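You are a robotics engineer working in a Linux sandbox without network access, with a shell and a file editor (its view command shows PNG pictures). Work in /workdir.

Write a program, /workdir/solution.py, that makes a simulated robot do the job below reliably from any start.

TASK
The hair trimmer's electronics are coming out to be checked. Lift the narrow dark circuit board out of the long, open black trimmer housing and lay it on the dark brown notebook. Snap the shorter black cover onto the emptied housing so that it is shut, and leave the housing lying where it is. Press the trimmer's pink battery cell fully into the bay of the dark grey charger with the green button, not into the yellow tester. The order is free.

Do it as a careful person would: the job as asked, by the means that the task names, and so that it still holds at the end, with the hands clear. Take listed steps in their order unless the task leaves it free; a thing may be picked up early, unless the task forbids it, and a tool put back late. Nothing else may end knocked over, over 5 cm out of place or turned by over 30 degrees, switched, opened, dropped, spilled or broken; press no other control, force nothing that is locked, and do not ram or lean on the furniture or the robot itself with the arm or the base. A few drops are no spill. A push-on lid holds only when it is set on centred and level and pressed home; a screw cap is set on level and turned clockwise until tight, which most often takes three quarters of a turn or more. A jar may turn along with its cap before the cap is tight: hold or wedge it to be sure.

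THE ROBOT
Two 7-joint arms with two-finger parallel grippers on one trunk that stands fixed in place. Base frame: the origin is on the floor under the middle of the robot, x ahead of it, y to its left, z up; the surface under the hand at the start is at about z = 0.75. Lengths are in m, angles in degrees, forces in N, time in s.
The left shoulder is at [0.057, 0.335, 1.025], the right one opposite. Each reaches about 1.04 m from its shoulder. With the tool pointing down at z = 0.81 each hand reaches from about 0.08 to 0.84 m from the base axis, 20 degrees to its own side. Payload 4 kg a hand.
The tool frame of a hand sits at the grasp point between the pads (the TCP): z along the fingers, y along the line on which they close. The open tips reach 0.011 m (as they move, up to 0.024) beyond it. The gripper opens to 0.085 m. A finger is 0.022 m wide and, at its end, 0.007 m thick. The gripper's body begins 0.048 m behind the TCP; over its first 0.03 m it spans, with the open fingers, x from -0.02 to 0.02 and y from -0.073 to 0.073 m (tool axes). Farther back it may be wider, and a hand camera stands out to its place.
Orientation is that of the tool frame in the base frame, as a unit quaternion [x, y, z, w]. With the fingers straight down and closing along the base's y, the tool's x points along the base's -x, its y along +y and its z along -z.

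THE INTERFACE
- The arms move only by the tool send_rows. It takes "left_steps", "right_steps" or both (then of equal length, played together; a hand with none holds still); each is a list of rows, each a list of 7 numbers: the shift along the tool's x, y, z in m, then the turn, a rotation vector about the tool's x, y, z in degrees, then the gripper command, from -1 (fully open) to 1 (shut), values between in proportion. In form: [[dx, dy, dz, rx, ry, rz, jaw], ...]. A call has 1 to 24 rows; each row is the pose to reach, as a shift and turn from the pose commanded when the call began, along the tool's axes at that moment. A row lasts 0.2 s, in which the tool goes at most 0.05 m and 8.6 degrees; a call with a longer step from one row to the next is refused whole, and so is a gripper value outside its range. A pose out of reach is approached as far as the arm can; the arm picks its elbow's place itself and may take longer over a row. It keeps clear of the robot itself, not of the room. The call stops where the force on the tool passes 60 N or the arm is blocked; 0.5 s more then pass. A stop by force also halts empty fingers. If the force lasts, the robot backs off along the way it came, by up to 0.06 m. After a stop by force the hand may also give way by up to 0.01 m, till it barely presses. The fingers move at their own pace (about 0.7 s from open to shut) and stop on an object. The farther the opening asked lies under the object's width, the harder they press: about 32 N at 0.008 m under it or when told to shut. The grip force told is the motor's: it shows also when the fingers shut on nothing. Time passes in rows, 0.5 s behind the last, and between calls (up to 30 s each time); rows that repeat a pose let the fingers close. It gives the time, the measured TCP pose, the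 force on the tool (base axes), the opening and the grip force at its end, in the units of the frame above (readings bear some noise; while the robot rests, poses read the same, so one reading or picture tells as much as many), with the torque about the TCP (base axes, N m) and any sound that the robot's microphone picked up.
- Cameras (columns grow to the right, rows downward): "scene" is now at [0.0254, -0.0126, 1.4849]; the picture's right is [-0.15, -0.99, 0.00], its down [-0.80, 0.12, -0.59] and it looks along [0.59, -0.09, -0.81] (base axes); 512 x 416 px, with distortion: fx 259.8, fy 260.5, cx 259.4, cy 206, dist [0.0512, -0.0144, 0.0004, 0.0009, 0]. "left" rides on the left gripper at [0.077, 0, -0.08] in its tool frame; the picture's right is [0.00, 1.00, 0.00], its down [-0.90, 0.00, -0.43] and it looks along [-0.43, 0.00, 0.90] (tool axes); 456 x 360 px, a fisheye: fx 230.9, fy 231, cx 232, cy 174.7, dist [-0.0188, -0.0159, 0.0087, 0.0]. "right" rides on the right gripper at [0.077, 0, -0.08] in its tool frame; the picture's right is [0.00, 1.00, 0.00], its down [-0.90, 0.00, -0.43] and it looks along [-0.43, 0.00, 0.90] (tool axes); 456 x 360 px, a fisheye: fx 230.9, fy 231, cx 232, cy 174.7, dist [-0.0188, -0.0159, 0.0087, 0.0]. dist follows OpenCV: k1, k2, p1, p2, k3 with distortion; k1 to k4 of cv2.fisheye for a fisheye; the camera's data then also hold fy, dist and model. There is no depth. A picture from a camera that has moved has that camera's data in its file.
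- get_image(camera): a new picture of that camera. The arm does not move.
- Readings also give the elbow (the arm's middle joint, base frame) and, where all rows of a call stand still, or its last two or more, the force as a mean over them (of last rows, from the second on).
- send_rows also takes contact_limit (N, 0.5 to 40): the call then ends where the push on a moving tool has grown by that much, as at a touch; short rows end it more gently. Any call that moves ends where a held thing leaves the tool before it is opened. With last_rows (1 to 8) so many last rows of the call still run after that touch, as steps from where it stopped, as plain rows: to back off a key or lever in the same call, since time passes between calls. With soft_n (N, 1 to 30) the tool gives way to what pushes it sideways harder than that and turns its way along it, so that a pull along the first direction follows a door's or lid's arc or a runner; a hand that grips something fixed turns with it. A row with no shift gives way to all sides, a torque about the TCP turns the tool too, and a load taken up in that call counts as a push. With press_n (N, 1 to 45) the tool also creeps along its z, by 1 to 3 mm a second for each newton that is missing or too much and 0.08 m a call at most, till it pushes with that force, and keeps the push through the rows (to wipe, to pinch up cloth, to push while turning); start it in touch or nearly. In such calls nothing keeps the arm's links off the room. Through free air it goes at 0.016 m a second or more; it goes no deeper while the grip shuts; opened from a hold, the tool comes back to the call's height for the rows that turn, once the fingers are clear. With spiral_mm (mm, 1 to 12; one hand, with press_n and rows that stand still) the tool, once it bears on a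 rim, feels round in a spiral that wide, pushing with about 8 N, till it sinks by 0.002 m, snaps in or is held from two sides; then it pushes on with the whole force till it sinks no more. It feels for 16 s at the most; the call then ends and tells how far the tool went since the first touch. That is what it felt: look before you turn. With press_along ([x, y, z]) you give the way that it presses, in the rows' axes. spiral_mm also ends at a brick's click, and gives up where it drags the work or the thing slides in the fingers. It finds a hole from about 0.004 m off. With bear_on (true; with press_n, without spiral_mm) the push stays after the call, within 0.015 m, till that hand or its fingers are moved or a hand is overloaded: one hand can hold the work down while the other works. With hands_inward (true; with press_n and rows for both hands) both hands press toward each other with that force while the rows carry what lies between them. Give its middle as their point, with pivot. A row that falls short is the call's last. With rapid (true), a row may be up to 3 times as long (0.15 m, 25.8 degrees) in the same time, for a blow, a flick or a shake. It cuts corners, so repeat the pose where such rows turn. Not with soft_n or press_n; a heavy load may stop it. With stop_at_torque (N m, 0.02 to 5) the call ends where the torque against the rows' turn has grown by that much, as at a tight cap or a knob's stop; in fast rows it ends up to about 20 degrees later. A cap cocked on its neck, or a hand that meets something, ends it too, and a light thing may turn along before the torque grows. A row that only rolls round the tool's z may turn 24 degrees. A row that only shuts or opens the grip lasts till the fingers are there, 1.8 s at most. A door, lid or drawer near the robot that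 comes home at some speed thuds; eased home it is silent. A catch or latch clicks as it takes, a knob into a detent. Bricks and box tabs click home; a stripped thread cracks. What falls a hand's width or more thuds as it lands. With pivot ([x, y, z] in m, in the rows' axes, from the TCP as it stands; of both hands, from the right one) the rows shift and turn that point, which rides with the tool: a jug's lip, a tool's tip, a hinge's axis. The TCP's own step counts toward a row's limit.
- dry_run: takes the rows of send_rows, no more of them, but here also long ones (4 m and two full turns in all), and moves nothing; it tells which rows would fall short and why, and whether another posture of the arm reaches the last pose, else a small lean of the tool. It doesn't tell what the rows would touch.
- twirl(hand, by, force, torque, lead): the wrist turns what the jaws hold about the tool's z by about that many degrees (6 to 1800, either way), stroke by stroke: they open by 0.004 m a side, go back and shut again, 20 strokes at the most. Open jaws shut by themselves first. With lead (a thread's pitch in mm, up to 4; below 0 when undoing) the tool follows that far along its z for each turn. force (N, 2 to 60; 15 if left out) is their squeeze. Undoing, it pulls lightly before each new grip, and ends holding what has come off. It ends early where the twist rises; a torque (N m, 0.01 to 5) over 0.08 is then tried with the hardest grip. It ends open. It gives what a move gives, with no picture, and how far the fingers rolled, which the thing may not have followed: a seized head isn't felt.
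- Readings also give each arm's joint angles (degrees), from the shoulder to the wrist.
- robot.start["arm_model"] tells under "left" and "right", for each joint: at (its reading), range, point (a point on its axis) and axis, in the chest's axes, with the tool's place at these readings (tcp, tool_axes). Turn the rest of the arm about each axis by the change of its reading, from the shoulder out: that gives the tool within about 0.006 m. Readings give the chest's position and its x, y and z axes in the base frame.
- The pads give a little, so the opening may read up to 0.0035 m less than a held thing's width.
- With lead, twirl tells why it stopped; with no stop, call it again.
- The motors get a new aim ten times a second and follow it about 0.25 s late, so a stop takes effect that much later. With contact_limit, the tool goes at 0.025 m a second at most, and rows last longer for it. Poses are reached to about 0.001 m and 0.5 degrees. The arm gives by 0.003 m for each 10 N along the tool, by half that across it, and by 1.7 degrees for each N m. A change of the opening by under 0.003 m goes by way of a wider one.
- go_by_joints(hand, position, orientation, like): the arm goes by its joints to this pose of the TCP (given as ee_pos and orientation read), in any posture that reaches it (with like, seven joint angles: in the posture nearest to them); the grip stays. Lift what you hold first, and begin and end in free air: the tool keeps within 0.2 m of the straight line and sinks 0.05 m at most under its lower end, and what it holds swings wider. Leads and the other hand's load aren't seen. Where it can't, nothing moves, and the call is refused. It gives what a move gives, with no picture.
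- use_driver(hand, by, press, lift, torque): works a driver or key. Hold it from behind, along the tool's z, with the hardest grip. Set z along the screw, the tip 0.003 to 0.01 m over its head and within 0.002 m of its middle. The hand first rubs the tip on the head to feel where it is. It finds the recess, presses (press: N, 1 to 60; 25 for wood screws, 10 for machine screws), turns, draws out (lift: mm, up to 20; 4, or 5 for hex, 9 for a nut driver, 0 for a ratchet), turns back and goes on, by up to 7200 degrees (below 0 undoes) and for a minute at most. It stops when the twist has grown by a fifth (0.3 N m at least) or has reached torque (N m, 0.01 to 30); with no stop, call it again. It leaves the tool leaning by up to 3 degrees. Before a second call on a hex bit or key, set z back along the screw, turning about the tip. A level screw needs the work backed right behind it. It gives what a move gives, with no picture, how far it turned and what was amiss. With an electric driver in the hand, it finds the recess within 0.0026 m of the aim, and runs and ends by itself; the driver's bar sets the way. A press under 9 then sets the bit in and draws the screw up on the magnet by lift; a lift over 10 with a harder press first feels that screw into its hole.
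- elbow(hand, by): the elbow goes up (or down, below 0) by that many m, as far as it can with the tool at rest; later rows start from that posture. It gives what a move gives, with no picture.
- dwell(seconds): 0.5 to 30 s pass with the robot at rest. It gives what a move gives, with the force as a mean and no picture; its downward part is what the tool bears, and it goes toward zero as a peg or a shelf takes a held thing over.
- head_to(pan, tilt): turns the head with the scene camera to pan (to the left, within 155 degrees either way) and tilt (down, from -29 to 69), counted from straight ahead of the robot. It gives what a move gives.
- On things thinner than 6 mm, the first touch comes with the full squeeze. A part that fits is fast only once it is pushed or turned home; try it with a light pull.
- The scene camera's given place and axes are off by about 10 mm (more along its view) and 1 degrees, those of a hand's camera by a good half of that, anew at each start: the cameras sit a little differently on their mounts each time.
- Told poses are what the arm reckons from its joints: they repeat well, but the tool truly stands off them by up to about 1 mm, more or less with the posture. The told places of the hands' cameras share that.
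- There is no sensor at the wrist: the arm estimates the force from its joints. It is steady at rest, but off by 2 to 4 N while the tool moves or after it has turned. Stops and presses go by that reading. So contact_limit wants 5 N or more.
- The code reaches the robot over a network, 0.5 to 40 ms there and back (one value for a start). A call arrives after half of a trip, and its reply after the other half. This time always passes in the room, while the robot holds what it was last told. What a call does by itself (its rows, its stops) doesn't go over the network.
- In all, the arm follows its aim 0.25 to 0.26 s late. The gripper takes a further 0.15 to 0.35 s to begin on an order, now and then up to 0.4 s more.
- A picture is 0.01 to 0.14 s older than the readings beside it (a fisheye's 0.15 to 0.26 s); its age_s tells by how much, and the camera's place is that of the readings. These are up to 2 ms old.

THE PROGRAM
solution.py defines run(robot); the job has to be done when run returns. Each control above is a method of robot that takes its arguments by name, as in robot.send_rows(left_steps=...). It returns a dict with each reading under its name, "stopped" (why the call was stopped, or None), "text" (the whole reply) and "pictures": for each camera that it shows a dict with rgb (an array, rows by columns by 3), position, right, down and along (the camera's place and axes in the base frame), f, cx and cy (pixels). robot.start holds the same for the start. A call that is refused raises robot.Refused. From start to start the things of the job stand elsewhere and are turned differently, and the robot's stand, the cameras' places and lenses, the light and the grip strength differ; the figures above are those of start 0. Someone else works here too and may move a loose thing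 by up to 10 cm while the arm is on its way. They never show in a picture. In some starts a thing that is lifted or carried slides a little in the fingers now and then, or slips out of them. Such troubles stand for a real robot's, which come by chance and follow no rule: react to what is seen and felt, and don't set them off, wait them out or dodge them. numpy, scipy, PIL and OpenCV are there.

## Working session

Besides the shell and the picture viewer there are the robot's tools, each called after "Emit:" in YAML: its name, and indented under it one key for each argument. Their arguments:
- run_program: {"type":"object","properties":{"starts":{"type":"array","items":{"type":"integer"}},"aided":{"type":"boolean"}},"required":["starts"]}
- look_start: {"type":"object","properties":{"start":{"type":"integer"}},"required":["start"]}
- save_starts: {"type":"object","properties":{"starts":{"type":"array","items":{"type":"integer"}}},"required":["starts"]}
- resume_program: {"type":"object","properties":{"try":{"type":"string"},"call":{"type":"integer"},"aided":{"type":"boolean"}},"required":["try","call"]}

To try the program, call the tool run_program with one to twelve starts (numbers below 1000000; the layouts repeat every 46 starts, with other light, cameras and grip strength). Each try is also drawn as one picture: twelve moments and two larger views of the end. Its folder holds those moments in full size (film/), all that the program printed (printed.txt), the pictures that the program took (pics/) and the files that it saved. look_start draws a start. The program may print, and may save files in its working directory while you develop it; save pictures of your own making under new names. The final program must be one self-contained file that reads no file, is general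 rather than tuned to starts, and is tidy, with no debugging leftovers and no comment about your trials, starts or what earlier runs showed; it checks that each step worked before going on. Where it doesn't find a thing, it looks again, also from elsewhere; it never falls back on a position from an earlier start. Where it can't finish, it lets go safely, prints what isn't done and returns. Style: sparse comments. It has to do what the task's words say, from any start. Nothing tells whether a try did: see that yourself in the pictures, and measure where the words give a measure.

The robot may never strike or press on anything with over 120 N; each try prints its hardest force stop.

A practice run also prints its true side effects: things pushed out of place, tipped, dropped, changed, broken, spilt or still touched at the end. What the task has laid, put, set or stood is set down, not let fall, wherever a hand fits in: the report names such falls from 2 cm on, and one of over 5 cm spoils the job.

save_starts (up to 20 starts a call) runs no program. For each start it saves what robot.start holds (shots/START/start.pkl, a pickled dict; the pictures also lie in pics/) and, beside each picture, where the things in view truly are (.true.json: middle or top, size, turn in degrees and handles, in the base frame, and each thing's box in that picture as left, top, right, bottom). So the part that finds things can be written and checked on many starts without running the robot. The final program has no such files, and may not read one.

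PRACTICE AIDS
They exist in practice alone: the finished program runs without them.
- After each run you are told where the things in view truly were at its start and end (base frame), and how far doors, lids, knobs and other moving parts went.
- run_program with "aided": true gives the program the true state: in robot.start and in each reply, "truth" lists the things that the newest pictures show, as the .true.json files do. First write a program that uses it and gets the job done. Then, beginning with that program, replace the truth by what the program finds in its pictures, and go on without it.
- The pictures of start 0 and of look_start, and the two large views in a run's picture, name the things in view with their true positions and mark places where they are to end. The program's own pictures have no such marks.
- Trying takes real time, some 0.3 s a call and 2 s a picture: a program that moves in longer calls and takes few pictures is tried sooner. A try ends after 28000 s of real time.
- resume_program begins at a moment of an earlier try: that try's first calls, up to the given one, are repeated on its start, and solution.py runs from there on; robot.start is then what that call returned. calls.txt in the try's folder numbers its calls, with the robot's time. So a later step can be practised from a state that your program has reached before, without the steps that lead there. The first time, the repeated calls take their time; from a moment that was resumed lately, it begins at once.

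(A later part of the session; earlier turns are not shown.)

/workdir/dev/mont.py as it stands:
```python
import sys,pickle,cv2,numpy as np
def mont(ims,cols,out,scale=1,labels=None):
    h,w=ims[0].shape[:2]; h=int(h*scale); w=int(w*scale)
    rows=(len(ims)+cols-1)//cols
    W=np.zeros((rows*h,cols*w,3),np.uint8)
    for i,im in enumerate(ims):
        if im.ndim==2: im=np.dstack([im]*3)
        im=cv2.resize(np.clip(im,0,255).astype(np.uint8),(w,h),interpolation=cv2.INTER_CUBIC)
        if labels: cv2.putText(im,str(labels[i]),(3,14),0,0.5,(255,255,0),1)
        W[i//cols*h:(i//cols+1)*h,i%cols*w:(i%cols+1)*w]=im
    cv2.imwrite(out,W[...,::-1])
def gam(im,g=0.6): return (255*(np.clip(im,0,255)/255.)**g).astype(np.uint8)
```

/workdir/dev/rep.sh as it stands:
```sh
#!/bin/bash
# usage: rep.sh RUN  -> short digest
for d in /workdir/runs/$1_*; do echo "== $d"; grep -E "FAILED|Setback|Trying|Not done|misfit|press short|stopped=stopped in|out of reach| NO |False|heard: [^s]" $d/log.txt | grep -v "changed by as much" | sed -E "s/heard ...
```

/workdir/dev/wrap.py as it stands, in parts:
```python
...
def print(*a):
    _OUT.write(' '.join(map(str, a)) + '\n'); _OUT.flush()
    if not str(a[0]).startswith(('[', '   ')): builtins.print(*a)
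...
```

```bash
cd /workdir && dev/rep.sh 039 170 14
```

```text
== /workdir/runs/039_start1000
[106 v18] press short 0.7 
[129 v19] press short -2.5 
   misfit cell 0.3 0.4 (-0.1 -0.2 0.3) r[0.0, -0.3, -0.1]
[271 v44] press short 0.6 
   misfit cover 0.7 1.4 (0.7 -0.0 1.3) r[-0.2, -0.1, 0.1]
== /workdir/runs/039_start1001
[102 v16] press short -0.4 
[125 v17] press short -2.9 
   misfit cell 0.7 0.5 (-0.1 0.6 0.4) r[-0.0, -0.1, 0.2]
[257 v41]    left stopped=stopped in row 8 (left hand): the held thing left the tool[] at (369.1 -27.6 799.6) y91.1 t0.0 j [67.0, 42.0, 28.0, 101.0, -27.0, 44.0, 64.0]
[257 v41] send FAILED the cover slipped out of the fingers
Setback: the cover slipped out of the fingers.
[306 v47] press short 1.4 
   misfit cover 2.0 3.4 (-0.6 -1.6 2.8) r[0.1, 0.8, 0.6]
[343 v49] press short -3.2 
   misfit cover 1.7 3.7 (-0.8 -1.1 3.0) r[0.0, 0.8, 0.7]
Setback: the cover has not snapped on.
   misfit cover 1.7 3.8 (-1.1 -1.2 2.7) r[-0.0, 1.4, 0.7]
[399 v56] press short 1.2 
   misfit cover 1.0 2.1 (-0.9 -0.7 1.9) r[0.0, -0.3, -0.1]
== /workdir/runs/039_start1002
[104 v17] press short -0.2 
[127 v18] press short -3.9 
   misfit cell 0.8 1.6 (-0.1 -0.8 1.6) r[0.0, -0.1, -0.0]
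[278 v45] press short -0.0 
   misfit cover 1.1 0.6 (0.2 -0.6 0.5) r[-0.1, -0.1, 0.6]
== /workdir/runs/039_start1003
[108 v18] press short 0.0 
[133 v19] press short -3.6 
   misfit cell 0.3 0.8 (0.0 0.2 0.7) r[-0.0, -0.2, -0.2]
[282 v45] press short 0.1 
   misfit cover 0.7 0.8 (-0.3 0.2 0.5) r[-0.3, 0.3, 0.5]
== /workdir/runs/039_start1004
[99 v16] press short 0.1 
[122 v17] press short -3.6 
   misfit cell 1.2 0.3 (-0.2 -1.1 0.2) r[-0.0, -0.3, 0.1]
[268 v43] press short 0.4 
   misfit cover 1.0 1.5 (-0.1 0.4 1.3) r[-0.2, 0.2, 0.7]
== /workdir/runs/039_start1005
[60 v13] confirm charger False from (673.9 180.2 772.4) y-86.5 t9.4 ->  [0.4, 0.28, 0.24]
Setback: the charger is not to be seen.
[82 v19] confirm charger False from (673.9 180.2 772.4) y-86.5 t9.4 ->  [0.46, 0.38, 0.22]
Setback: the charger is not to be seen.
[103 v25] confirm charger False from (672.8 180.4 773.8) y-86.5 t9.2 ->  [0.38, 0.34, 0.33]
Setback: the charger is not to be seen.
[124 v31] confirm charger False from (672.8 180.4 773.8) y-86.5 t9.2 ->  [0.36, 0.33, 0.32]
Setback: the charger is not to be seen.
[145 v37] confirm charger False from (672.8 180.4 773.8) y-86.5 t9.2 ->  [0.39, 0.33, 0.27]
Setback: the charger is not to be seen.
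[166 v43] confirm charger False from (672.8 180.4 773.8) y-86.5 t9.2 ->  [0.38, 0.37, 0.33]
Setback: the charger is not to be seen.
[167 v43]    left stopped=None ['left hand out of reach, approached as far as the arm can: row 5 (row 5: joint 4 at its end (1 is at the shoulder); short by 0.01 m and 0.
[302 v66] press short -2.3 
== /workdir/runs/039_start1006
[109 v18] press short 1.2 
[131 v19] press short -2.8 
   misfit cell 0.9 1.0 (-0.1 -0.9 1.0) r[0.0, 0.0, -0.0]
[284 v46] press short 0.2 
   misfit cover 0.7 1.4 (-0.3 -0.5 1.0) r[-0.0, 0.5, 0.2]
== /workdir/runs/039_start1007
[101 v17] press short 1.3 
[123 v18] press short -3.6 
   misfit cell 0.2 2.1 (-0.1 -0.2 2.0) r[-0.0, -0.1, 0.1]
[272 v44] press short 0.1 
   misfit cover 0.7 1.2 (-0.2 -0.2 0.8) r[-0.0, -0.5, 0.7]
```

View /workdir/runs/039_start1001/film.png

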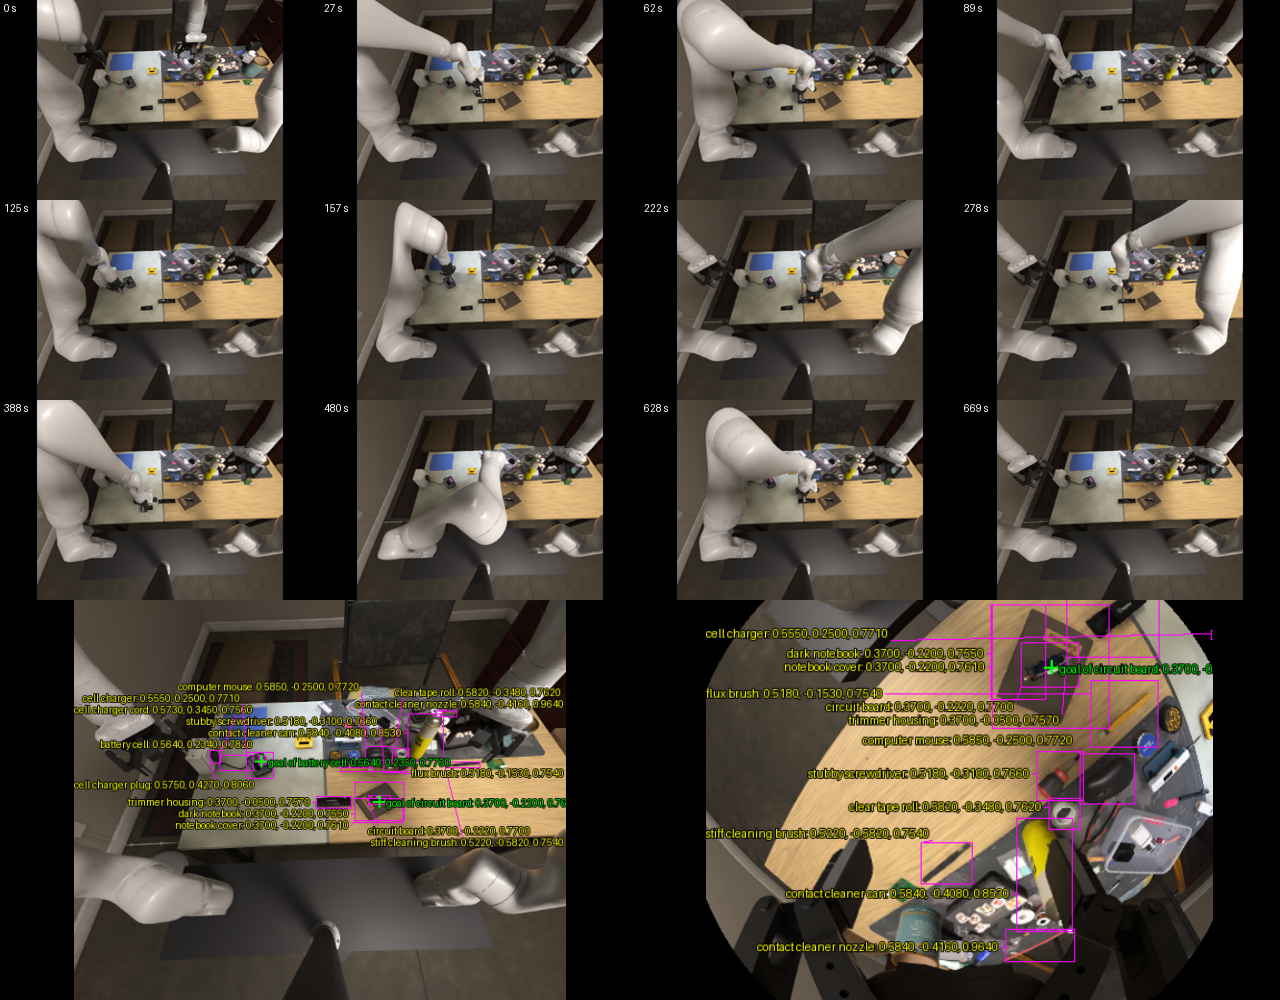

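```bash
cd /workdir && awk '/v3[5-9]\]|v[45][0-9]\]|misfit cover|Setback/' runs/039_start1001/log.txt | cut -c1-260; echo; tail -22 runs/039_start1005/log.txt | cut -c1-260
```

```text
[218 v35] confirm housing True from (370.3 -48.7 749.8) y90.4 t0.1 -> (369.5 -49.7 749.5) y90.9 t0.0 [0.97, 0.97, 0.89]
[229 v37]    settle housing (369.3 -49.7 749.3) y91.4 t0.0 m[0.63, 0.95] sh0.11
[234 v38] confirm cover True from (321.9 100.3 758.2) y90.3 t4.7 -> (320.1 99.9 754.5) y90.4 t5.5 [1.25, 1.25, 0.47]
[246 v40]    settle cover (320.3 99.9 754.3) y90.4 t5.1 m[0.83, 1.0] sh0.23
[251 v41]    settle cover (320.3 99.9 754.2) y90.4 t5.0 m[0.83, 1.0, 1.0] sh0.26
[255 v41] pick cover w0.0325 j [52.0, 30.0, 19.0, 128.0, -35.0, 24.0, 86.0]
[257 v41]    left stopped=stopped in row 8 (left hand): the held thing left the tool; the commanded pose is now the measured one [] at (369.1 -27.6 799.6) y91.1 t0.0 j [67.0, 42.0, 28.0, 101.0, -27.0, 44.0, 64.0]
[257 v41] send FAILED the cover slipped out of the fingers
Setback: the cover slipped out of the fingers.
[258 v41]    park right range [[-46.0, 1.0, -55.0, 73.0, -8.0, 17.0, -96.0], [74.0, 43.0, 20.0, 139.0, 37.0, 85.0, 146.0]]
[258 v41] unwind left [67.3, 41.9, 28.4, 100.7, -27.0, 44.4, 63.5]
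[269 v43] confirm cover True from (369.1 -27.5 754.5) y91.3 t5.0 -> (350.0 23.7 758.5) y70.4 t5.0 [1.12, 1.12, 1.12]
[281 v45]    settle cover (350.3 23.9 757.6) y70.2 t23.2 m[0.94, 0.91] sh0.24
[286 v46]    settle cover (350.2 23.9 757.6) y70.0 t23.2 m[0.94, 0.9, 0.98] sh0.33
[290 v46] pick cover w0.0325 j [77.0, 33.0, 26.0, 133.0, -7.0, -2.0, 61.0]
[294 v47]    grip cover (0.5 0.1 25.5) r[0.2, 0.8, -0.1] m1.00 w0.0325
[294 v47]    settle housing (369.4 -49.9 749.4) y91.4 t0.0 m[0.63, 0.95, 0.76] sh0.37
[306 v47] press short 1.4 heard ''  792.0:-2 790.7:0 790.4:4 790.6:6 790.5:9 790.4:11 790.3:15 790.2:17 789.8:19 789.6:23
[320 v49]    settle cover (370.5 -28.5 765.5) y91.9 t0.8 m[0.74, 0.87] sh0.24
   misfit cover 2.0 3.4 (-0.6 -1.6 2.8) r[0.1, 0.8, 0.6]
[343 v49] press short -3.2 heard ''  808.1:-0 805.9:0 804.9:0 803.7:-0 802.6:0 800.7:2 799.7:1 799.3:4 799.2:6 798.8:10 798.5:13 798.3:14 798.3:16 798.5:19 798.4:21 798.3:26 798.3:27
[356 v51]    settle cover (370.0 -28.7 765.7) y92.0 t0.8 m[0.74, 0.86] sh0.17
   misfit cover 1.7 3.7 (-0.8 -1.1 3.0) r[0.0, 0.8, 0.7]
Setback: the cover has not snapped on.
[357 v51]    park right range [[-46.0, 1.0, -55.0, 73.0, -8.0, 17.0, -96.0], [74.0, 43.0, 20.0, 139.0, 37.0, 85.0, 146.0]]
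[357 v51] unwind left [61.1, 33.5, 22.2, 103.7, -16.6, 46.0, 57.8]
[362 v52] confirm cover True from (370.0 -28.7 765.7) y92.0 t0.8 -> (370.3 -28.6 765.8) y92.1 t0.9 [0.78, 0.21, 0.21]
[374 v54]    settle cover (370.1 -29.0 765.4) y92.1 t1.4 m[0.74, 0.91] sh0.21
   misfit cover 1.7 3.8 (-1.1 -1.2 2.7) r[-0.0, 1.4, 0.7]
[379 v55]    settle cover (370.0 -29.0 765.4) y92.0 t0.8 m[0.74, 0.92, 0.88] sh0.25
[383 v55] pick cover w0.0325 j [62.0, 40.0, 21.0, 101.0, -20.0, 43.0, 57.0]
[386 v56]    grip cover (-0.4 -0.0 25.2) r[0.1, -0.4, 0.0] m1.00 w0.0325
[386 v56]    settle housing (369.4 -50.0 749.6) y91.3 t0.0 m[0.61, 0.95, 0.83, 0.83] sh0.42
[399 v56] press short 1.2 heard ''  791.8:1 790.6:1 790.3:4 790.1:6 790.0:7 789.9:11 789.9:13 789.7:16 789.6:17 789.6:20 789.3:25
[413 v58]    settle cover (369.6 -28.9 764.8) y91.2 t0.2 m[0.76, 0.85] sh0.31
   misfit cover 1.0 2.1 (-0.9 -0.7 1.9) r[0.0, -0.3, -0.1]
[431 v58]    left stopped=None ['heard: snap'] at (369.8 -29.5 797.3) y91.0 t0.1 j [62.0, 41.0, 20.0, 100.0, -19.0, 42.0, 57.0]
[434 v58] press short -3.6 heard 'heard: snap'  807.9:1 805.6:0 804.8:1 802.9:1 801.8:1 799.6:1 798.9:0 798.7:4 798.6:7 798.4:8 798.2:12 798.2:14 797.3:17 797.3:19 797.2:23
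   misfit cover 0.4 0.9 (-0.4 -0.3 0.6) r[0.0, 0.3, 0.1]

[238 v57] confirm notebook True from (274.5 -22.1 750.7) y8.2 t0.1 -> (274.7 -22.2 750.3) y8.2 t0.0 [0.86, 0.86, 0.86]
[241 v58] confirm board True from (275.4 -21.3 762.6) y110.1 t2.9 -> (275.1 -21.6 762.7) y110.5 t0.9 [0.79, 0.68, 0.3]
[243 v58]    park right range [[-3.0, -2.0, -24.0, 66.0, -33.0, 20.0, -70.0], [99.0, 46.0, 50.0, 128.0, 15.0, 86.0, 147.0]]
[243 v58] unwind left [-72.0, 41.5, -109.9, 104.2, 38.6, 92.2, 94.3]
[247 v59] confirm housing True from (370.1 51.9 749.7) y90.1 t0.1 -> (370.6 51.8 749.9) y91.5 t0.1 [0.98, 0.98, 0.78]
[258 v61]    settle housing (370.3 52.0 749.7) y91.8 t0.1 m[0.79, 0.9] sh0.21
[263 v62] confirm cover True from (318.7 201.0 751.6) y90.2 t4.6 -> (320.0 200.9 754.2) y90.4 t4.6 [1.24, 1.24, 0.43]
[275 v64]    settle cover (320.2 200.9 754.5) y90.3 t5.2 m[0.83, 1.0] sh0.15
[280 v65]    settle cover (320.1 200.8 754.5) y90.3 t4.8 m[0.83, 1.0, 1.0] sh0.27
[284 v65] pick cover w0.0324 j [-13.0, 35.0, -46.0, 135.0, 52.0, 26.0, 14.0]
[288 v66]    grip cover (0.1 0.5 24.8) r[0.1, -0.0, 0.2] m1.00 w0.0324
[288 v66]    settle housing (370.3 52.0 749.8) y91.7 t0.2 m[0.8, 0.97, 1.0] sh0.30
[302 v66] press short -2.3 heard ''  791.2:-0 790.9:2 790.7:4 790.6:9 790.5:11 790.4:13 790.2:18 789.6:19 789.1:22 786.4:18 786.0:20 785.6:25
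[316 v68]    settle cover (369.8 74.6 765.5) y92.3 t0.5 m[0.75, 0.85] sh0.26
   misfit cover 0.9 2.8 (0.6 -0.1 2.3) r[0.1, 0.6, 0.7]
[332 v68]    left stopped=None ['heard: snap'] at (370.4 75.3 797.8) y92.3 t0.6 j [9.0, 43.0, -45.0, 113.0, 45.0, 42.0, 7.0]
[336 v68] press short -3.9 heard 'heard: snap'  808.4:1 806.5:1 805.4:1 802.9:0 802.3:0 801.1:1 799.4:2 799.2:5 799.0:7 798.9:9 797.8:11 797.7:13 797.6:18 797.6:20
[349 v70]    settle cover (369.1 74.5 764.1) y92.3 t0.2 m[0.76, 0.87] sh0.19
   misfit cover 1.1 1.0 (0.6 0.6 0.9) r[0.1, 0.1, 0.6]
[351 v70]    park left range [[-77.0, -2.0, -118.0, 1.0, -60.0, 15.0, -176.0], [94.0, 72.0, 96.0, 140.0, 74.0, 115.0, 150.0]]
[352 v70]    park right range [[-3.0, -2.0, -24.0, 66.0, -33.0, 20.0, -70.0], [99.0, 46.0, 50.0, 128.0, 15.0, 86.0, 147.0]]
Not done: the cell is not in the charger.
```

```bash
cd /workdir && ls -lt dev | head -60; ls runs | awk -F_ '{a[$1]=a[$1]" "$2} END{for(k in a) print k, a[k]}' | sort | sed 's/start//g'
```

```text
total 22344
-rw-r--r-- 1 agent agent 2244597 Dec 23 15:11 a.png
-rw-r--r-- 1 agent agent     611 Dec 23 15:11 r10.py
-rw-r--r-- 1 agent agent     596 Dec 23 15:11 r9.py
-rw-r--r-- 1 agent agent    1884 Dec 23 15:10 e6.py
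-rw-r--r-- 1 agent agent    1734 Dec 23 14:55 extra.py
-rw-r--r-- 1 agent agent      76 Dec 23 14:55 cellonly.py
-rw-r--r-- 1 agent agent     549 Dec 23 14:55 e5.py
-rw-r--r-- 1 agent agent     944 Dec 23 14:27 r8.py
-rw-r--r-- 1 agent agent    4575 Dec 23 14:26 e4.py
-rw-r--r-- 1 agent agent    1021 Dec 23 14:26 r7.py
-rw-r--r-- 1 agent agent 6784248 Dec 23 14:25 ends.pkl
-rw-r--r-- 1 agent agent    1712 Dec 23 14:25 r6.py
-rw-r--r-- 1 agent agent  667751 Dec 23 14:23 b.png
-rw-r--r-- 1 agent agent    1658 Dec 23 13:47 drop.py
-rw-r--r-- 1 agent agent    1015 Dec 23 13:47 e3.py
-rw-r--r-- 1 agent agent     253 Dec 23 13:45 e2.py
-rw-r--r-- 1 agent agent     935 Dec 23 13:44 r5.py
-rw-r--r-- 1 agent agent     394 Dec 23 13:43 r4.py
-rw-r--r-- 1 agent agent    4191 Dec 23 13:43 e1.py
-rw-r--r-- 1 agent agent    1967 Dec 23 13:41 r3.py
-rw-r--r-- 1 agent agent     649 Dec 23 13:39 r2.py
-rw-r--r-- 1 agent agent     637 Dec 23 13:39 r1.py
-rw-r--r-- 1 agent agent    4047 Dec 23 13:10 wrap.py
-rwxr-xr-x 1 agent agent     354 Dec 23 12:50 rep.sh
-rw-r--r-- 1 agent agent    1004 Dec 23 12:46 x5.py
-rw-r--r-- 1 agent agent     420 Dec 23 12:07 x4.py
-rw-r--r-- 1 agent agent     586 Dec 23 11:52 t2.py
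-rw-r--r-- 1 agent agent     685 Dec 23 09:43 t1.py
-rw-r--r-- 1 agent agent     640 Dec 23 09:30 x3.py
-rw-r--r-- 1 agent agent     577 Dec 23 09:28 pol2.py
-rw-r--r-- 1 agent agent    1343 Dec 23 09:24 pol.py
-rw-r--r-- 1 agent agent     643 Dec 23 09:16 x2.py
-rw-r--r-- 1 agent agent     162 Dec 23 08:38 ed.py
-rw-r--r-- 1 agent agent     219 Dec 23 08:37 sv.py
-rw-r--r-- 1 agent agent    2228 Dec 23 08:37 lib.py
-rw-r--r-- 1 agent agent    1385 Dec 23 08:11 x1.py
-rw-r--r-- 1 agent agent    1859 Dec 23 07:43 st.py
-rw-r--r-- 1 agent agent     581 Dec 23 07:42 det1.py
-rw-r--r-- 1 agent agent    1483 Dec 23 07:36 det0.py
-rw-r--r-- 1 agent agent    1556 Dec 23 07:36 shape7.py
-rw-r--r-- 1 agent agent    2473 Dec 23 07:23 shape6.py
-rw-r--r-- 1 agent agent    1817 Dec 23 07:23 shape5.py
-rw-r--r-- 1 agent agent    1337 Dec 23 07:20 shape4.py
-rw-r--r-- 1 agent agent    1043 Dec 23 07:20 shape3.py
-rw-r--r-- 1 agent agent     489 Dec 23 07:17 rim.py
-rw-r--r-- 1 agent agent    1220 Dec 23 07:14 e7.py
-rw-r--r-- 1 agent agent     746 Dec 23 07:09 shape2.py
-rw-r--r-- 1 agent agent    2899 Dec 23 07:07 shape1.py
-rw-r--r-- 1 agent agent    4315 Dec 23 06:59 base.py
-rw-r--r-- 1 agent agent    3051 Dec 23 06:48 geo.py
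-rw-r--r-- 1 agent agent   20175 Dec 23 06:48 cal7.pkl
-rw-r--r-- 1 agent agent    4786 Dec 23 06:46 ba0.py
-rw-r--r-- 1 agent agent 2619922 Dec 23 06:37 c.png
-rw-r--r-- 1 agent agent     628 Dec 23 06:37 mont.py
-rw-r--r-- 1 agent agent 2511044 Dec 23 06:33 m3.png
-rw-r--r-- 1 agent agent 2648889 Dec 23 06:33 m2.png
-rw-r--r-- 1 agent agent 2556541 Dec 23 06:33 m1.png
-rw-r--r-- 1 agent agent 2582654 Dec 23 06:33 m0.png
-rw-r--r-- 1 agent agent     556 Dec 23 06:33 summ2.py
002  1
005  0
006  0
007  0
008  0
009  0
010  0
011  0
012  0
013  0
014  0
015  0
016  0
017  0 1 2
018  3 4 6 7 8 9
019  3
020  6
021  3
022  3
023  10 12 13 14 3 8
025  57
026  3
027  3
028  20 22 23 27 28 35 41
029  11 39 5
030  11
031  39
032  39
033  138 139 140 142 144 145 147 153 154 155 156 157
034  138
035  138 46
036  251 254 255 256 259 260 261 262 263
037  264 266 267 268 270 272 273 274
038  262 266 275 276 277 278 279 280
039  1000 1001 1002 1003 1004 1005 1006 1007
```

```bash
cd /workdir && for d in runs/030* runs/031* runs/032*; do echo "== $d"; ls $d; cat $d/printed.txt | cut -c1-300 | tail -25; done; cat dev/x4.py dev/x5.py dev/t2.py
```

```text
== runs/030_start11
calls.txt
film
film.png
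log.pkl
log.txt
pics
printed.txt
solution.py
in True (655.5 238.4 786.3) y-7.0 t52.0
w 0.0283 [1.6 0.8 4.3]
w 0.0269 [ 0.  -0.7 -1.6]
w 0.0269 [ 1.3  0.4 -1.2]
w 0.0269 [ 1.7 -0.2  1.9] (664.4 314.7 826.2) y-7.0 t50.0
False (664.7 314.2 823.1) y-6.8 t50.2
== runs/031_start39
calls.txt
film
film.png
log.pkl
log.txt
printed.txt
solution.py
Traceback (most recent call last):
  File "solution.py", line 1043, in run
    try: _run(robot)
         ~~~~^^^^^^^
  File "solution.py", line 1053, in _run
    h.travel(tool(0, 110)); h.go(tool(15, 80)); h.view()
                            ~~~~^^^^^^^^^^^^^^
  File "solution.py", line 543, in go
    raise OutOfReach(f"the {self.name} hand does not get there")
<run_path>.OutOfReach: the left hand does not get there
== runs/032_start39
calls.txt
film
film.png
log.pkl
log.txt
pics
printed.txt
solution.py
in True (704.3 455.0 822.7) y49.2 t11.8
w 0.03 [ 2.2 -1.1  2.8]
w 0.0271 [ 2.  -0.8 -0.8]
w 0.0271 [ 4.3 -7.3  9.1] (681.8 474.4 844.7) y48.4 t38.5
False (681.7 474.2 843.4) y48.5 t37.6
def _run(robot):
    job = Job(robot); h = job.right
    h.mount.offset = Pose(np.array([3.0, -4.1, 0.4]) * MM, turn(np.radians([-1.1, -0.2, 0.2]))); h.mount.known = True
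    job.housing.pose = Pose([0.37, -0.049, 0.75], about(Z, 90))
    job.board.pose = Pose([0.418, -0.22, 0.752]); job.notebook.pose = Pose([0.407, -0.339, 0.75], about(Z, 12))
    print(job.attempt(job.lay_board, 3))
    job.attempt(job.right.park)
def _run(robot):
    job = Job(robot); h = job.left; job.right.park()
    C = Pose([0.691, 0.466, 0.783], about(Z, 49) @ about(X, 126)) @ local(z=5.5)
    edge = C(np.array([0, 38, -13]) * MM)
    F = Pose(edge, about(Z, 49))
    def tool(lean, back=0, y=0, z=0):
        return F @ local(y=y, z=z) @ local(roll=lean) @ FINGERS_DOWN @ local(z=-back)
    h.opening = 0.05
    h.travel(tool(0, 110)); h.go(tool(0, 80)); h.view()
    h.go(tool(8, 30), 0.01)
    print('in', h.move(tool(12, 5), 0.004, contact_limit=8), _ps(h.pose)); h.view()
    h.set_opening(0.0, touching=True); print('w', h.width, h.force); h.view()
    h.move(tool(0, 5, 10, 25), 0.005); print('w', h.width, h.force); h.view()
    h.move(tool(-40, 5, 30, 15), 0.005); print('w', h.width, h.force, _ps(h.pose)); h.view()
    print(h.move(tool(-40, 5, 30, -25), 0.003, contact_limit=7), _ps(h.pose)); h.view()
    h.set_opening(0.05, touching=True); h.view()
    h.withdraw(40); h.view()
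    h.go(tool(0, 130, 10)); h.view()
    h.park()
from lib import *
T=things()['board']
for run,st in ((23,13),(23,10),(23,3),(18,3),(18,9)):
    V=loadrun(run,st); out=[]
    for i,v in enumerate(V):
        if v.log['hand']!='right' or not v.log['known'] or v.log['load'] or (run==18 and i>26): continue
        T.pose=None; S=T.sightings(v); keep=[]
        for l,p in S:
            if l>0.4 and all(p.gap(q)[0]>0.01 for _,q in keep): keep.append((l,p))
        if keep: out.append(f"v{i} h{(v.camera.p[2]-.75)*100:.0f}:"+' '.join(f"{l:.2f}@({p.p[0]*1000:.0f},{p.p[1]*1000:.0f})" for l,p in keep))
    print(run,st,' | '.join(out))
```

View /workdir/runs/032_start39/film.png

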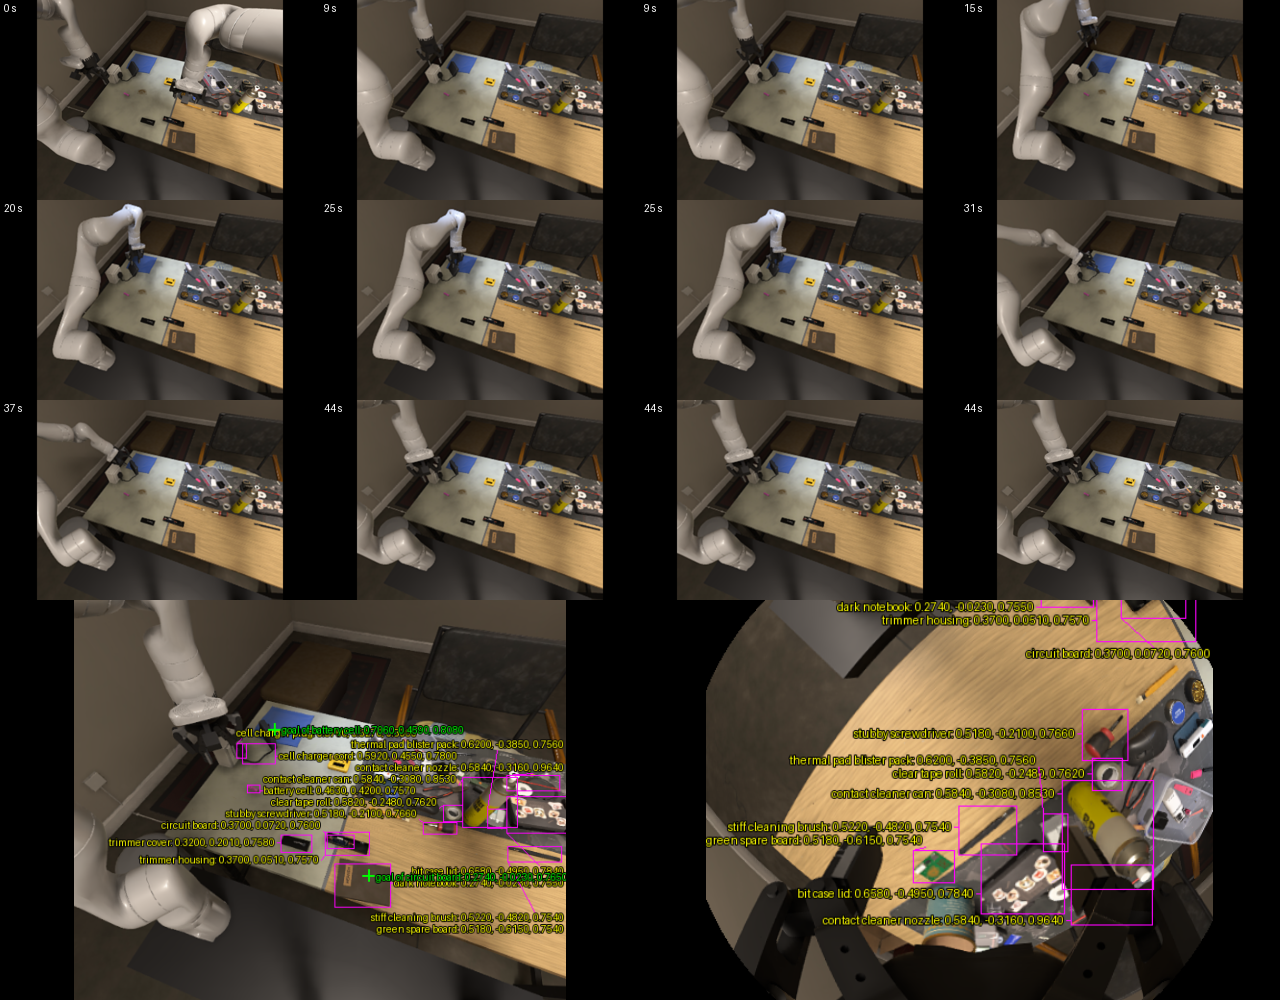

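```bash
cd /workdir && cat dev/lib.py dev/sv.py; ls runs/030_start11/pics runs/032_start39/pics | head -50; sed -n '/^def _run/,$p' runs/030_start11/solution.py | tail -25; ls shots | tr '\n' ' '
```

```text
import sys,glob,pickle,json
sys.path.insert(0,'/workdir/dev')
from mont import *
exec(compile(''.join(open(f).read() for f in sorted(glob.glob('/workdir/src/*.py'))),'sol','exec'))
def save(im,p): cv2.imwrite(p,np.ascontiguousarray(im[...,::-1]))
def mkview(pic,mount): return View(pic,mount,Pose(pic['p'],pic['R']),pic['width'])
def mount0():
    he,D,pts=pickle.load(open('/workdir/dev/cal7.pkl','rb')); m=Mount(); m.offset=Pose(he[:3],turn(he[3:6])); m.known=True; return m
def draw(fit,i=0,k=3,crop=True,mask=False):
    v=fit.views[i]; im=cv2.resize(gam(v.rgb*((0.6+0.4*v.clear[...,None]) if mask else 1),0.55),None,fx=k,fy=k,interpolation=cv2.INTER_CUBIC); t=fit.traces[i]
    if not len(t): return im
    at=v.project(fit.pose(t[:,:3])+fit.shifts[i])
    for a,f,m in zip(at,t,fit.misses[i]):
        cv2.circle(im,tuple(((a+.5)*k*4-2).astype(int)),5,(0,255,0) if abs(m)<f[8] else (255,0,0),-1,cv2.LINE_AA,2)
    if crop:
        c=((at.min(0)+at.max(0))/2*k).astype(int); h=int(np.ptp(at,axis=0).max()*k/2+15*k)
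        im=np.pad(im,((h,h),(h,h),(0,0)))[max(c[1],0):max(c[1],0)+2*h,max(c[0],0):max(c[0],0)+2*h]; im=cv2.resize(im,(440,440),interpolation=cv2.INTER_AREA)
    return im
def ps(P): return f"{np.round(P.p*1000,2).tolist()} yaw {P.yaw:.2f} tilt {P.tilt:.2f}"
class _R:
    start={h+k:v for h in('left','right') for k,v in {'_ee_pos':[0,0,0],'_orientation':[0,1,0,0],'_force':[0,0,0],'_grip_width':.085,'_joint angles':[0]*7}.items()}|{'text':''}
def things():
    j=Job(_R); return {k:v for k,v in vars(j).items() if isinstance(v,Thing)}
TN=dict(housing='trimmer housing',cover='trimmer cover',cell='battery cell',charger='cell charger',notebook='dark notebook',board='circuit board')
def loadrun(run,start=None):
    d=glob.glob(f'/workdir/runs/{run:03d}_'+('*' if start is None else f'start{start}'))[0]; L=pickle.load(open(d+'/log.pkl','rb'))
    fs=[f for f in sorted(glob.glob(d+'/pics/*.png')) if '/000_' not in f]; V=[]
    for l,f in zip(L,fs[-len(L):]):
        p=json.load(open(f[:-3]+'json')); p['rgb']=cv2.imread(f)[...,::-1]; p.setdefault('f',p.get('fx'))
        m=Mount(); m.offset=Pose(*l['off']); m.known=l['known']; v=View(p,m,Pose(*l['tool']),l['width']); v.log=l; V.append(v)
    return V
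from lib import *
V=loadrun(int(sys.argv[1]),int(sys.argv[2])); I=[int(a) for a in sys.argv[3:]]
mont([gam(V[i].rgb,0.7) for i in I],min(3,len(I)),'a.png',1 if len(I)>2 else 1.5,[f'v{i} {V[i].log["hand"]}' for i in I])
runs/030_start11/pics:
008_left.json
008_left.png
013_left.json
013_left.png
017_left.json
017_left.png
020_left.json
020_left.png
024_left.json
024_left.png
027_left.json
027_left.png
031_left.json
031_left.png
034_left.json
034_left.png
038_left.json
038_left.png
041_left.json
041_left.png

runs/032_start39/pics:
011_left.json
011_left.png
016_left.json
016_left.png
020_left.json
020_left.png
023_left.json
023_left.png
027_left.json
027_left.png
030_left.json
030_left.png
033_left.json
033_left.png
037_left.json
037_left.png
040_left.json
040_left.png
def _run(robot):
    job = Job(robot); h = job.left; job.right.park()
    C = Pose([0.66, 0.278, 0.765], about(Z, -7) @ about(X, 165)) @ local(z=5.5)
    edge = C(np.array([0, 38, -13]) * MM)
    F = Pose(edge, about(Z, -7))
    def tool(lean, back=0, y=0, z=0):
        return F @ local(y=y, z=z) @ local(roll=lean) @ FINGERS_DOWN @ local(z=-back)
    h.opening = 0.042
    h.travel(tool(0, 110)); h.go(tool(52, 90)); h.view()
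    h.go(tool(52, 30), 0.01)
    print('in', h.move(tool(52, 7), 0.004, contact_limit=8), _ps(h.pose)); h.view()
    h.set_opening(0.0, touching=True); print('w', h.width, h.force); h.view()
    h.move(tool(52, 7, 12, 35), 0.005); print('w', h.width, h.force); h.view()
    h.move(tool(0, 7, 38, 60), 0.005); print('w', h.width, h.force); h.view()
    h.move(tool(-50, 7, 66, 40), 0.005); print('w', h.width, h.force, _ps(h.pose)); h.view()
    print(h.move(tool(-50, 7, 66, 5), 0.003, contact_limit=7), _ps(h.pose)); h.view()
    h.set_opening(0.05, touching=True); h.view()
    h.withdraw(40); h.view()
    h.go(tool(0, 130, 38)); h.view()
    h.park()
0 1 10 103 11 12 13 131 14 15 16 17 18 19 2 20 21 22 23 24 25 26 27 28 29 3 30 31 32 33 34 35 36 37 38 39 4 40 41 42 43 44 45 46 47 48 49 5 50 51 52 53 54 55 56 57 58 59 6 7 8 85 9 97 
```

```bash
cd /workdir && python - <<'E'
import json,glob
for s in range(46):
    T={}
    for f in glob.glob(f'shots/{s}/pics/*.true.json'):
        d=json.load(open(f))
        d=d if isinstance(d,list) else d.get('things',d)
        for t in d:
            T[t['name']]=t
    if s==0: print(T.get('cell charger'), T.get('cell charger cord'), T.get('cell charger plug'))
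    g=lambda n: T.get(n,{})
    def P(n):
        t=g(n); p=t.get('middle') or t.get('top'); return p and [round(x,3) for x in p]
    print(s,'ch',P('cell charger'),g('cell charger').get('turn'),'bay',P('cell charger bay'),'cord',P('cell charger cord'),'plug',P('cell charger plug'), 'hous', P('trimmer housing'))
E
```

```text
{'name': 'cell charger', 'centre': [0.606, 0.362, 0.768], 'size': [0.104, 0.076, 0.037], 'yaw': 18.0, 'tilt': 0, 'foot_top_z': [0.75, 0.787], 'box': [239, 142, 299, 213]} {'name': 'cell charger cord', 'centre': [0.538, 0.401, 0.763], 'corners': [[0.509, 0.348, 0.762], [0.556, 0.345, 0.759], [0.575, 0.466, 0.776], [0.574, 0.467, 0.762]], 'top_z': 0.776, 'box': [256, 110, 336, 161]} {'name': 'cell charger plug', 'centre': [0.575, 0.477, 0.806], 'size': [0.036, 0.04, 0.043], 'yaw': 0.0, 'tilt': 90, 'foot_top_z': [0.786, 0.826], 'box': [332, 157, 359, 188]}
0 ch None None bay [0.601, 0.378, 0.774] cord None plug None hous None
1 ch None None bay [0.605, 0.329, 0.774] cord None plug None hous None
2 ch None None bay [0.6, 0.34, 0.774] cord None plug None hous None
3 ch None None bay [0.608, 0.273, 0.774] cord None plug None hous None
4 ch None None bay [0.636, 0.288, 0.774] cord None plug None hous None
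5 ch None None bay [0.793, 0.433, 0.767] cord None plug None hous None
6 ch None None bay [0.675, 0.336, 0.774] cord None plug None hous None
7 ch None None bay [0.599, 0.292, 0.776] cord None plug None hous None
8 ch None None bay [0.589, 0.387, 0.774] cord None plug None hous None
9 ch None None bay [0.682, 0.295, 0.774] cord None plug None hous None
10 ch None None bay [0.649, 0.392, 0.776] cord None plug None hous None
11 ch None None bay [0.658, 0.26, 0.764] cord None plug None hous None
12 ch None None bay [0.594, 0.35, 0.775] cord None plug None hous None
13 ch None None bay [0.642, 0.421, 0.774] cord None plug None hous None
14 ch None None bay [0.592, 0.356, 0.779] cord None plug None hous None
15 ch None None bay [0.572, 0.225, 0.774] cord None plug None hous None
16 ch None None bay [0.589, 0.32, 0.774] cord None plug None hous None
17 ch None None bay [0.623, 0.367, 0.774] cord None plug None hous None
18 ch None None bay [0.608, 0.379, 0.774] cord None plug None hous None
19 ch None None bay [0.602, 0.392, 0.777] cord None plug None hous None
20 ch None None bay [0.577, 0.341, 0.78] cord None plug None hous None
21 ch None None bay [0.583, 0.227, 0.774] cord None plug None hous None
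22 ch None None bay [0.64, 0.338, 0.779] cord None plug None hous None
23 ch None None bay [0.611, 0.344, 0.778] cord None plug None hous None
24 ch None None bay [0.606, 0.274, 0.774] cord None plug None hous None
25 ch None None bay [0.655, 0.329, 0.774] cord None plug None hous None
26 ch None None bay [0.652, 0.378, 0.774] cord None plug None hous None
27 ch None None bay [0.565, 0.245, 0.776] cord None plug None hous None
28 ch None None bay [0.606, 0.335, 0.78] cord None plug None hous None
29 ch None None bay [0.611, 0.378, 0.774] cord None plug None hous None
30 ch None None bay [0.621, 0.324, 0.774] cord None plug None hous None
31 ch None None bay [0.598, 0.377, 0.774] cord None plug None hous None
32 ch None None bay [0.606, 0.379, 0.774] cord None plug None hous None
33 ch None None bay [0.653, 0.309, 0.774] cord None plug None hous None
34 ch None None bay [0.621, 0.42, 0.774] cord None plug None hous None
35 ch None None bay [0.564, 0.236, 0.777] cord None plug None hous None
36 ch None None bay [0.597, 0.326, 0.774] cord None plug None hous None
37 ch None None bay [0.643, 0.401, 0.775] cord None plug None hous None
38 ch None None bay [0.578, 0.279, 0.778] cord None plug None hous None
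39 ch None None bay [0.701, 0.457, 0.794] cord None plug None hous None
40 ch None None bay [0.6, 0.427, 0.774] cord None plug None hous None
41 ch None None bay [0.562, 0.312, 0.777] cord None plug None hous None
42 ch None None bay [0.592, 0.292, 0.774] cord None plug None hous None
43 ch None None bay [0.602, 0.212, 0.774] cord None plug None hous None
44 ch None None bay [0.552, 0.317, 0.774] cord None plug None hous None
45 ch None None bay [0.59, 0.366, 0.775] cord None plug None hous None
```

```bash
cd /workdir && python - <<'E'
import json,glob
import numpy as np
rows=[]
for s in range(46):
    T={}
    for k in (s,s+46,s+92):
      for f in glob.glob(f'shots/{k}/pics/*.true.json'):
        d=json.load(open(f))
        d=d if isinstance(d,list) else d.get('things',d)
        for t in d:
            T[t['name']]=t
    c=T.get('cell charger'); p=T.get('cell charger plug'); co=T.get('cell charger cord'); h=T.get('trimmer housing')
    if not c: print(s,'none', T.get('cell charger bay')); continue
    P=np.array(p['centre']) if p else (np.array(h['centre'])+[0.205,0.476,0.049] if h else None)
    if P is None: print(s,'noplug',c); continue
    rows.append((c['yaw'],s,np.round(np.array(c['centre'])-P,3).tolist(),c['tilt'],co and np.round(np.array(co.get('corners',[co['centre']]))-P,3).tolist(), P.round(3).tolist()))
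for r in sorted(rows): print(*r)
E
cd dev && python sv.py 30 11 0 2 3 4 5 6 7 8 9
```

```text
2 none {'name': 'cell charger bay', 'top': [0.6, 0.341, 0.774], 'size': [0.046, 0.016], 'yaw': -99.0}
5 none {'name': 'cell charger bay', 'top': [0.793, 0.433, 0.767], 'size': [0.046, 0.016], 'yaw': 39.0}
7 none {'name': 'cell charger bay', 'top': [0.599, 0.292, 0.776], 'size': [0.046, 0.016], 'yaw': 172.0}
14 none {'name': 'cell charger bay', 'top': [0.592, 0.356, 0.779], 'size': [0.046, 0.016], 'yaw': 117.0}
15 none {'name': 'cell charger bay', 'top': [0.572, 0.225, 0.774], 'size': [0.046, 0.016], 'yaw': -148.0}
16 none {'name': 'cell charger bay', 'top': [0.589, 0.32, 0.774], 'size': [0.046, 0.016], 'yaw': -114.0}
17 none {'name': 'cell charger bay', 'top': [0.623, 0.367, 0.774], 'size': [0.046, 0.016], 'yaw': -72.0}
22 none {'name': 'cell charger bay', 'top': [0.64, 0.338, 0.779], 'size': [0.046, 0.016], 'yaw': -175.0}
24 none {'name': 'cell charger bay', 'top': [0.606, 0.274, 0.774], 'size': [0.046, 0.016], 'yaw': -55.0}
26 none {'name': 'cell charger bay', 'top': [0.652, 0.378, 0.774], 'size': [0.046, 0.016], 'yaw': 13.0}
45 none {'name': 'cell charger bay', 'top': [0.59, 0.366, 0.775], 'size': [0.046, 0.016], 'yaw': 77.0}
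-180.0 33 [0.028, -0.101, -0.038] 0 None [0.625, 0.427, 0.806]
-153.0 20 [-0.005, -0.121, -0.032] 6 None [0.575, 0.477, 0.806]
-151.0 35 [-0.02, -0.176, -0.033] 5 [[-0.001, -0.009, -0.044], [0.027, -0.149, -0.04], [0.034, -0.147, -0.042], [-0.001, -0.009, -0.051]] [0.575, 0.427, 0.806]
-146.0 28 [0.022, -0.128, -0.032] 6 [[-0.015, -0.026, -0.052], [0.066, -0.126, -0.044], [0.071, -0.126, -0.049], [-0.007, -0.009, -0.05]] [0.575, 0.477, 0.806]
-136.0 21 [-0.004, -0.188, -0.038] 0 [[-0.001, -0.009, -0.044], [0.034, -0.151, -0.047], [0.046, -0.143, -0.049], [-0.001, -0.009, -0.051]] [0.575, 0.427, 0.806]
-132.0 27 [-0.023, -0.221, -0.034] 4 None [0.575, 0.477, 0.806]
-131.0 23 [0.024, -0.122, -0.034] 4 [[-0.015, -0.014, -0.053], [0.067, -0.11, -0.052], [0.067, -0.11, -0.052], [-0.008, -0.006, -0.049]] [0.575, 0.477, 0.806]
-107.0 4 [-0.005, -0.184, -0.038] 0 [[-0.049, -0.074, -0.05], [-0.046, -0.101, -0.053], [0.01, -0.133, -0.047], [0.0, -0.009, -0.051]] [0.625, 0.477, 0.806]
-75.0 43 [0.011, -0.22, -0.038] 0 [[-0.001, -0.008, -0.044], [-0.003, -0.169, -0.047], [-0.003, -0.169, -0.047], [-0.001, -0.008, -0.051]] [0.575, 0.427, 0.806]
-63.0 34 [0.031, -0.115, -0.038] 0 [[-0.066, -0.052, -0.051], [-0.068, -0.072, -0.053], [0.007, -0.068, -0.047], [0.0, -0.008, -0.051]] [0.575, 0.527, 0.806]
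-63.0 42 [0.002, -0.243, -0.038] 0 [[-0.022, -0.196, -0.047], [-0.022, -0.196, -0.047], [-0.001, -0.009, -0.051], [-0.001, -0.009, -0.044]] [0.575, 0.527, 0.806]
-22.0 6 [0.044, -0.207, -0.038] 0 [[-0.028, -0.17, -0.051], [-0.005, -0.187, -0.047], [-0.001, -0.01, -0.037], [-0.001, -0.01, -0.044]] [0.625, 0.527, 0.806]
-21.0 9 [0.001, -0.198, -0.038] 0 [[-0.069, -0.159, -0.051], [-0.048, -0.178, -0.047], [0.0, -0.011, -0.03], [-0.001, -0.009, -0.044]] [0.675, 0.477, 0.806]
-19.0 3 [0.027, -0.17, -0.038] 0 None [0.575, 0.427, 0.806]
-16.0 29 [0.031, -0.115, -0.038] 0 [[-0.086, -0.084, -0.053], [-0.02, -0.101, -0.047], [0.0, -0.009, -0.051], [-0.08, -0.057, -0.052]] [0.575, 0.477, 0.806]
-9.0 18 [0.031, -0.115, -0.038] 0 None [0.575, 0.477, 0.806]
-7.0 11 [0.085, -0.149, -0.041] 165 [[-0.002, -0.009, -0.044], [-0.024, -0.12, -0.021], [0.033, -0.14, -0.033], [-0.002, -0.009, -0.044]] [0.575, 0.427, 0.806]
-2.0 32 [0.031, -0.115, -0.038] 0 [[-0.082, -0.099, -0.051], [-0.022, -0.113, -0.047], [-0.001, -0.009, -0.051], [-0.001, -0.008, -0.044]] [0.575, 0.477, 0.806]
2.0 1 [0.031, -0.115, -0.038] 0 [[-0.081, -0.102, -0.049], [-0.022, -0.117, -0.047], [-0.001, -0.009, -0.044], [-0.001, -0.009, -0.044]] [0.575, 0.427, 0.806]
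2.0 25 [0.031, -0.115, -0.038] 0 [[-0.081, -0.102, -0.049], [-0.022, -0.117, -0.047], [-0.001, -0.009, -0.044], [-0.001, -0.009, -0.044]] [0.625, 0.427, 0.806]
12.0 8 [0.017, -0.157, -0.038] 0 [[-0.068, -0.156, -0.051], [-0.035, -0.168, -0.047], [0.0, -0.011, -0.03], [-0.003, -0.01, -0.044]] [0.575, 0.527, 0.806]
18.0 0 [0.031, -0.115, -0.038] 0 [[-0.066, -0.128, -0.044], [-0.02, -0.131, -0.047], [0.0, -0.011, -0.03], [-0.002, -0.009, -0.044]] [0.575, 0.477, 0.806]
19.0 38 [0.008, -0.164, -0.034] 3 [[-0.042, -0.18, -0.042], [-0.042, -0.18, -0.042], [-0.001, -0.009, -0.051], [-0.001, -0.009, -0.044]] [0.575, 0.427, 0.806]
22.0 40 [0.031, -0.115, -0.038] 0 [[-0.063, -0.133, -0.042], [-0.018, -0.136, -0.047], [0.0, -0.011, -0.03], [-0.001, -0.01, -0.044]] [0.575, 0.527, 0.806]
28.0 31 [0.031, -0.115, -0.038] 0 [[-0.055, -0.144, -0.042], [-0.016, -0.141, -0.047], [0.0, -0.011, -0.03], [-0.001, -0.01, -0.044]] [0.575, 0.477, 0.806]
32.0 36 [0.031, -0.115, -0.038] 0 [[-0.052, -0.147, -0.04], [-0.014, -0.144, -0.047], [-0.001, -0.01, -0.037], [-0.001, -0.01, -0.044]] [0.575, 0.427, 0.806]
49.0 39 [0.116, -0.061, -0.023] 126 [[-0.015, -0.081, -0.011], [0.025, -0.108, -0.002], [0.075, -0.096, -0.019], [-0.001, -0.01, -0.044]] [0.575, 0.527, 0.806]
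56.0 13 [0.031, -0.115, -0.038] 0 [[-0.002, -0.011, -0.044], [-0.036, -0.163, -0.05], [0.001, -0.159, -0.047], [-0.001, -0.01, -0.037]] [0.625, 0.527, 0.806]
117.0 41 [0.003, -0.107, -0.032] 10 [[0.0, -0.009, -0.044], [0.03, -0.161, -0.042], [0.054, -0.159, -0.052], [0.0, -0.008, -0.051]] [0.575, 0.427, 0.806]
130.0 37 [0.031, -0.115, -0.037] 1 [[-0.001, -0.008, -0.044], [0.059, -0.157, -0.049], [0.065, -0.155, -0.046], [-0.001, -0.008, -0.051]] [0.625, 0.527, 0.806]
133.0 12 [0.031, -0.115, -0.037] 1 [[-0.001, -0.008, -0.051], [0.061, -0.156, -0.049], [0.067, -0.153, -0.046], [-0.001, -0.008, -0.051]] [0.575, 0.477, 0.806]
146.0 44 [-0.013, -0.146, -0.037] 1 [[-0.001, -0.009, -0.044], [0.03, -0.174, -0.047], [0.036, -0.171, -0.049], [0.0, -0.009, -0.051]] [0.575, 0.477, 0.806]
171.0 10 [0.027, -0.118, -0.035] 3 [[-0.006, -0.017, -0.053], [0.092, -0.14, -0.053], [0.096, -0.139, -0.047], [-0.001, -0.01, -0.037]] [0.625, 0.527, 0.806]
174.0 30 [-0.002, -0.136, -0.038] 0 [[-0.001, -0.01, -0.037], [0.057, -0.144, -0.048], [0.087, -0.134, -0.051], [0.004, -0.01, -0.051]] [0.625, 0.477, 0.806]
177.0 19 [0.028, -0.118, -0.035] 3 None [0.575, 0.527, 0.806]
```

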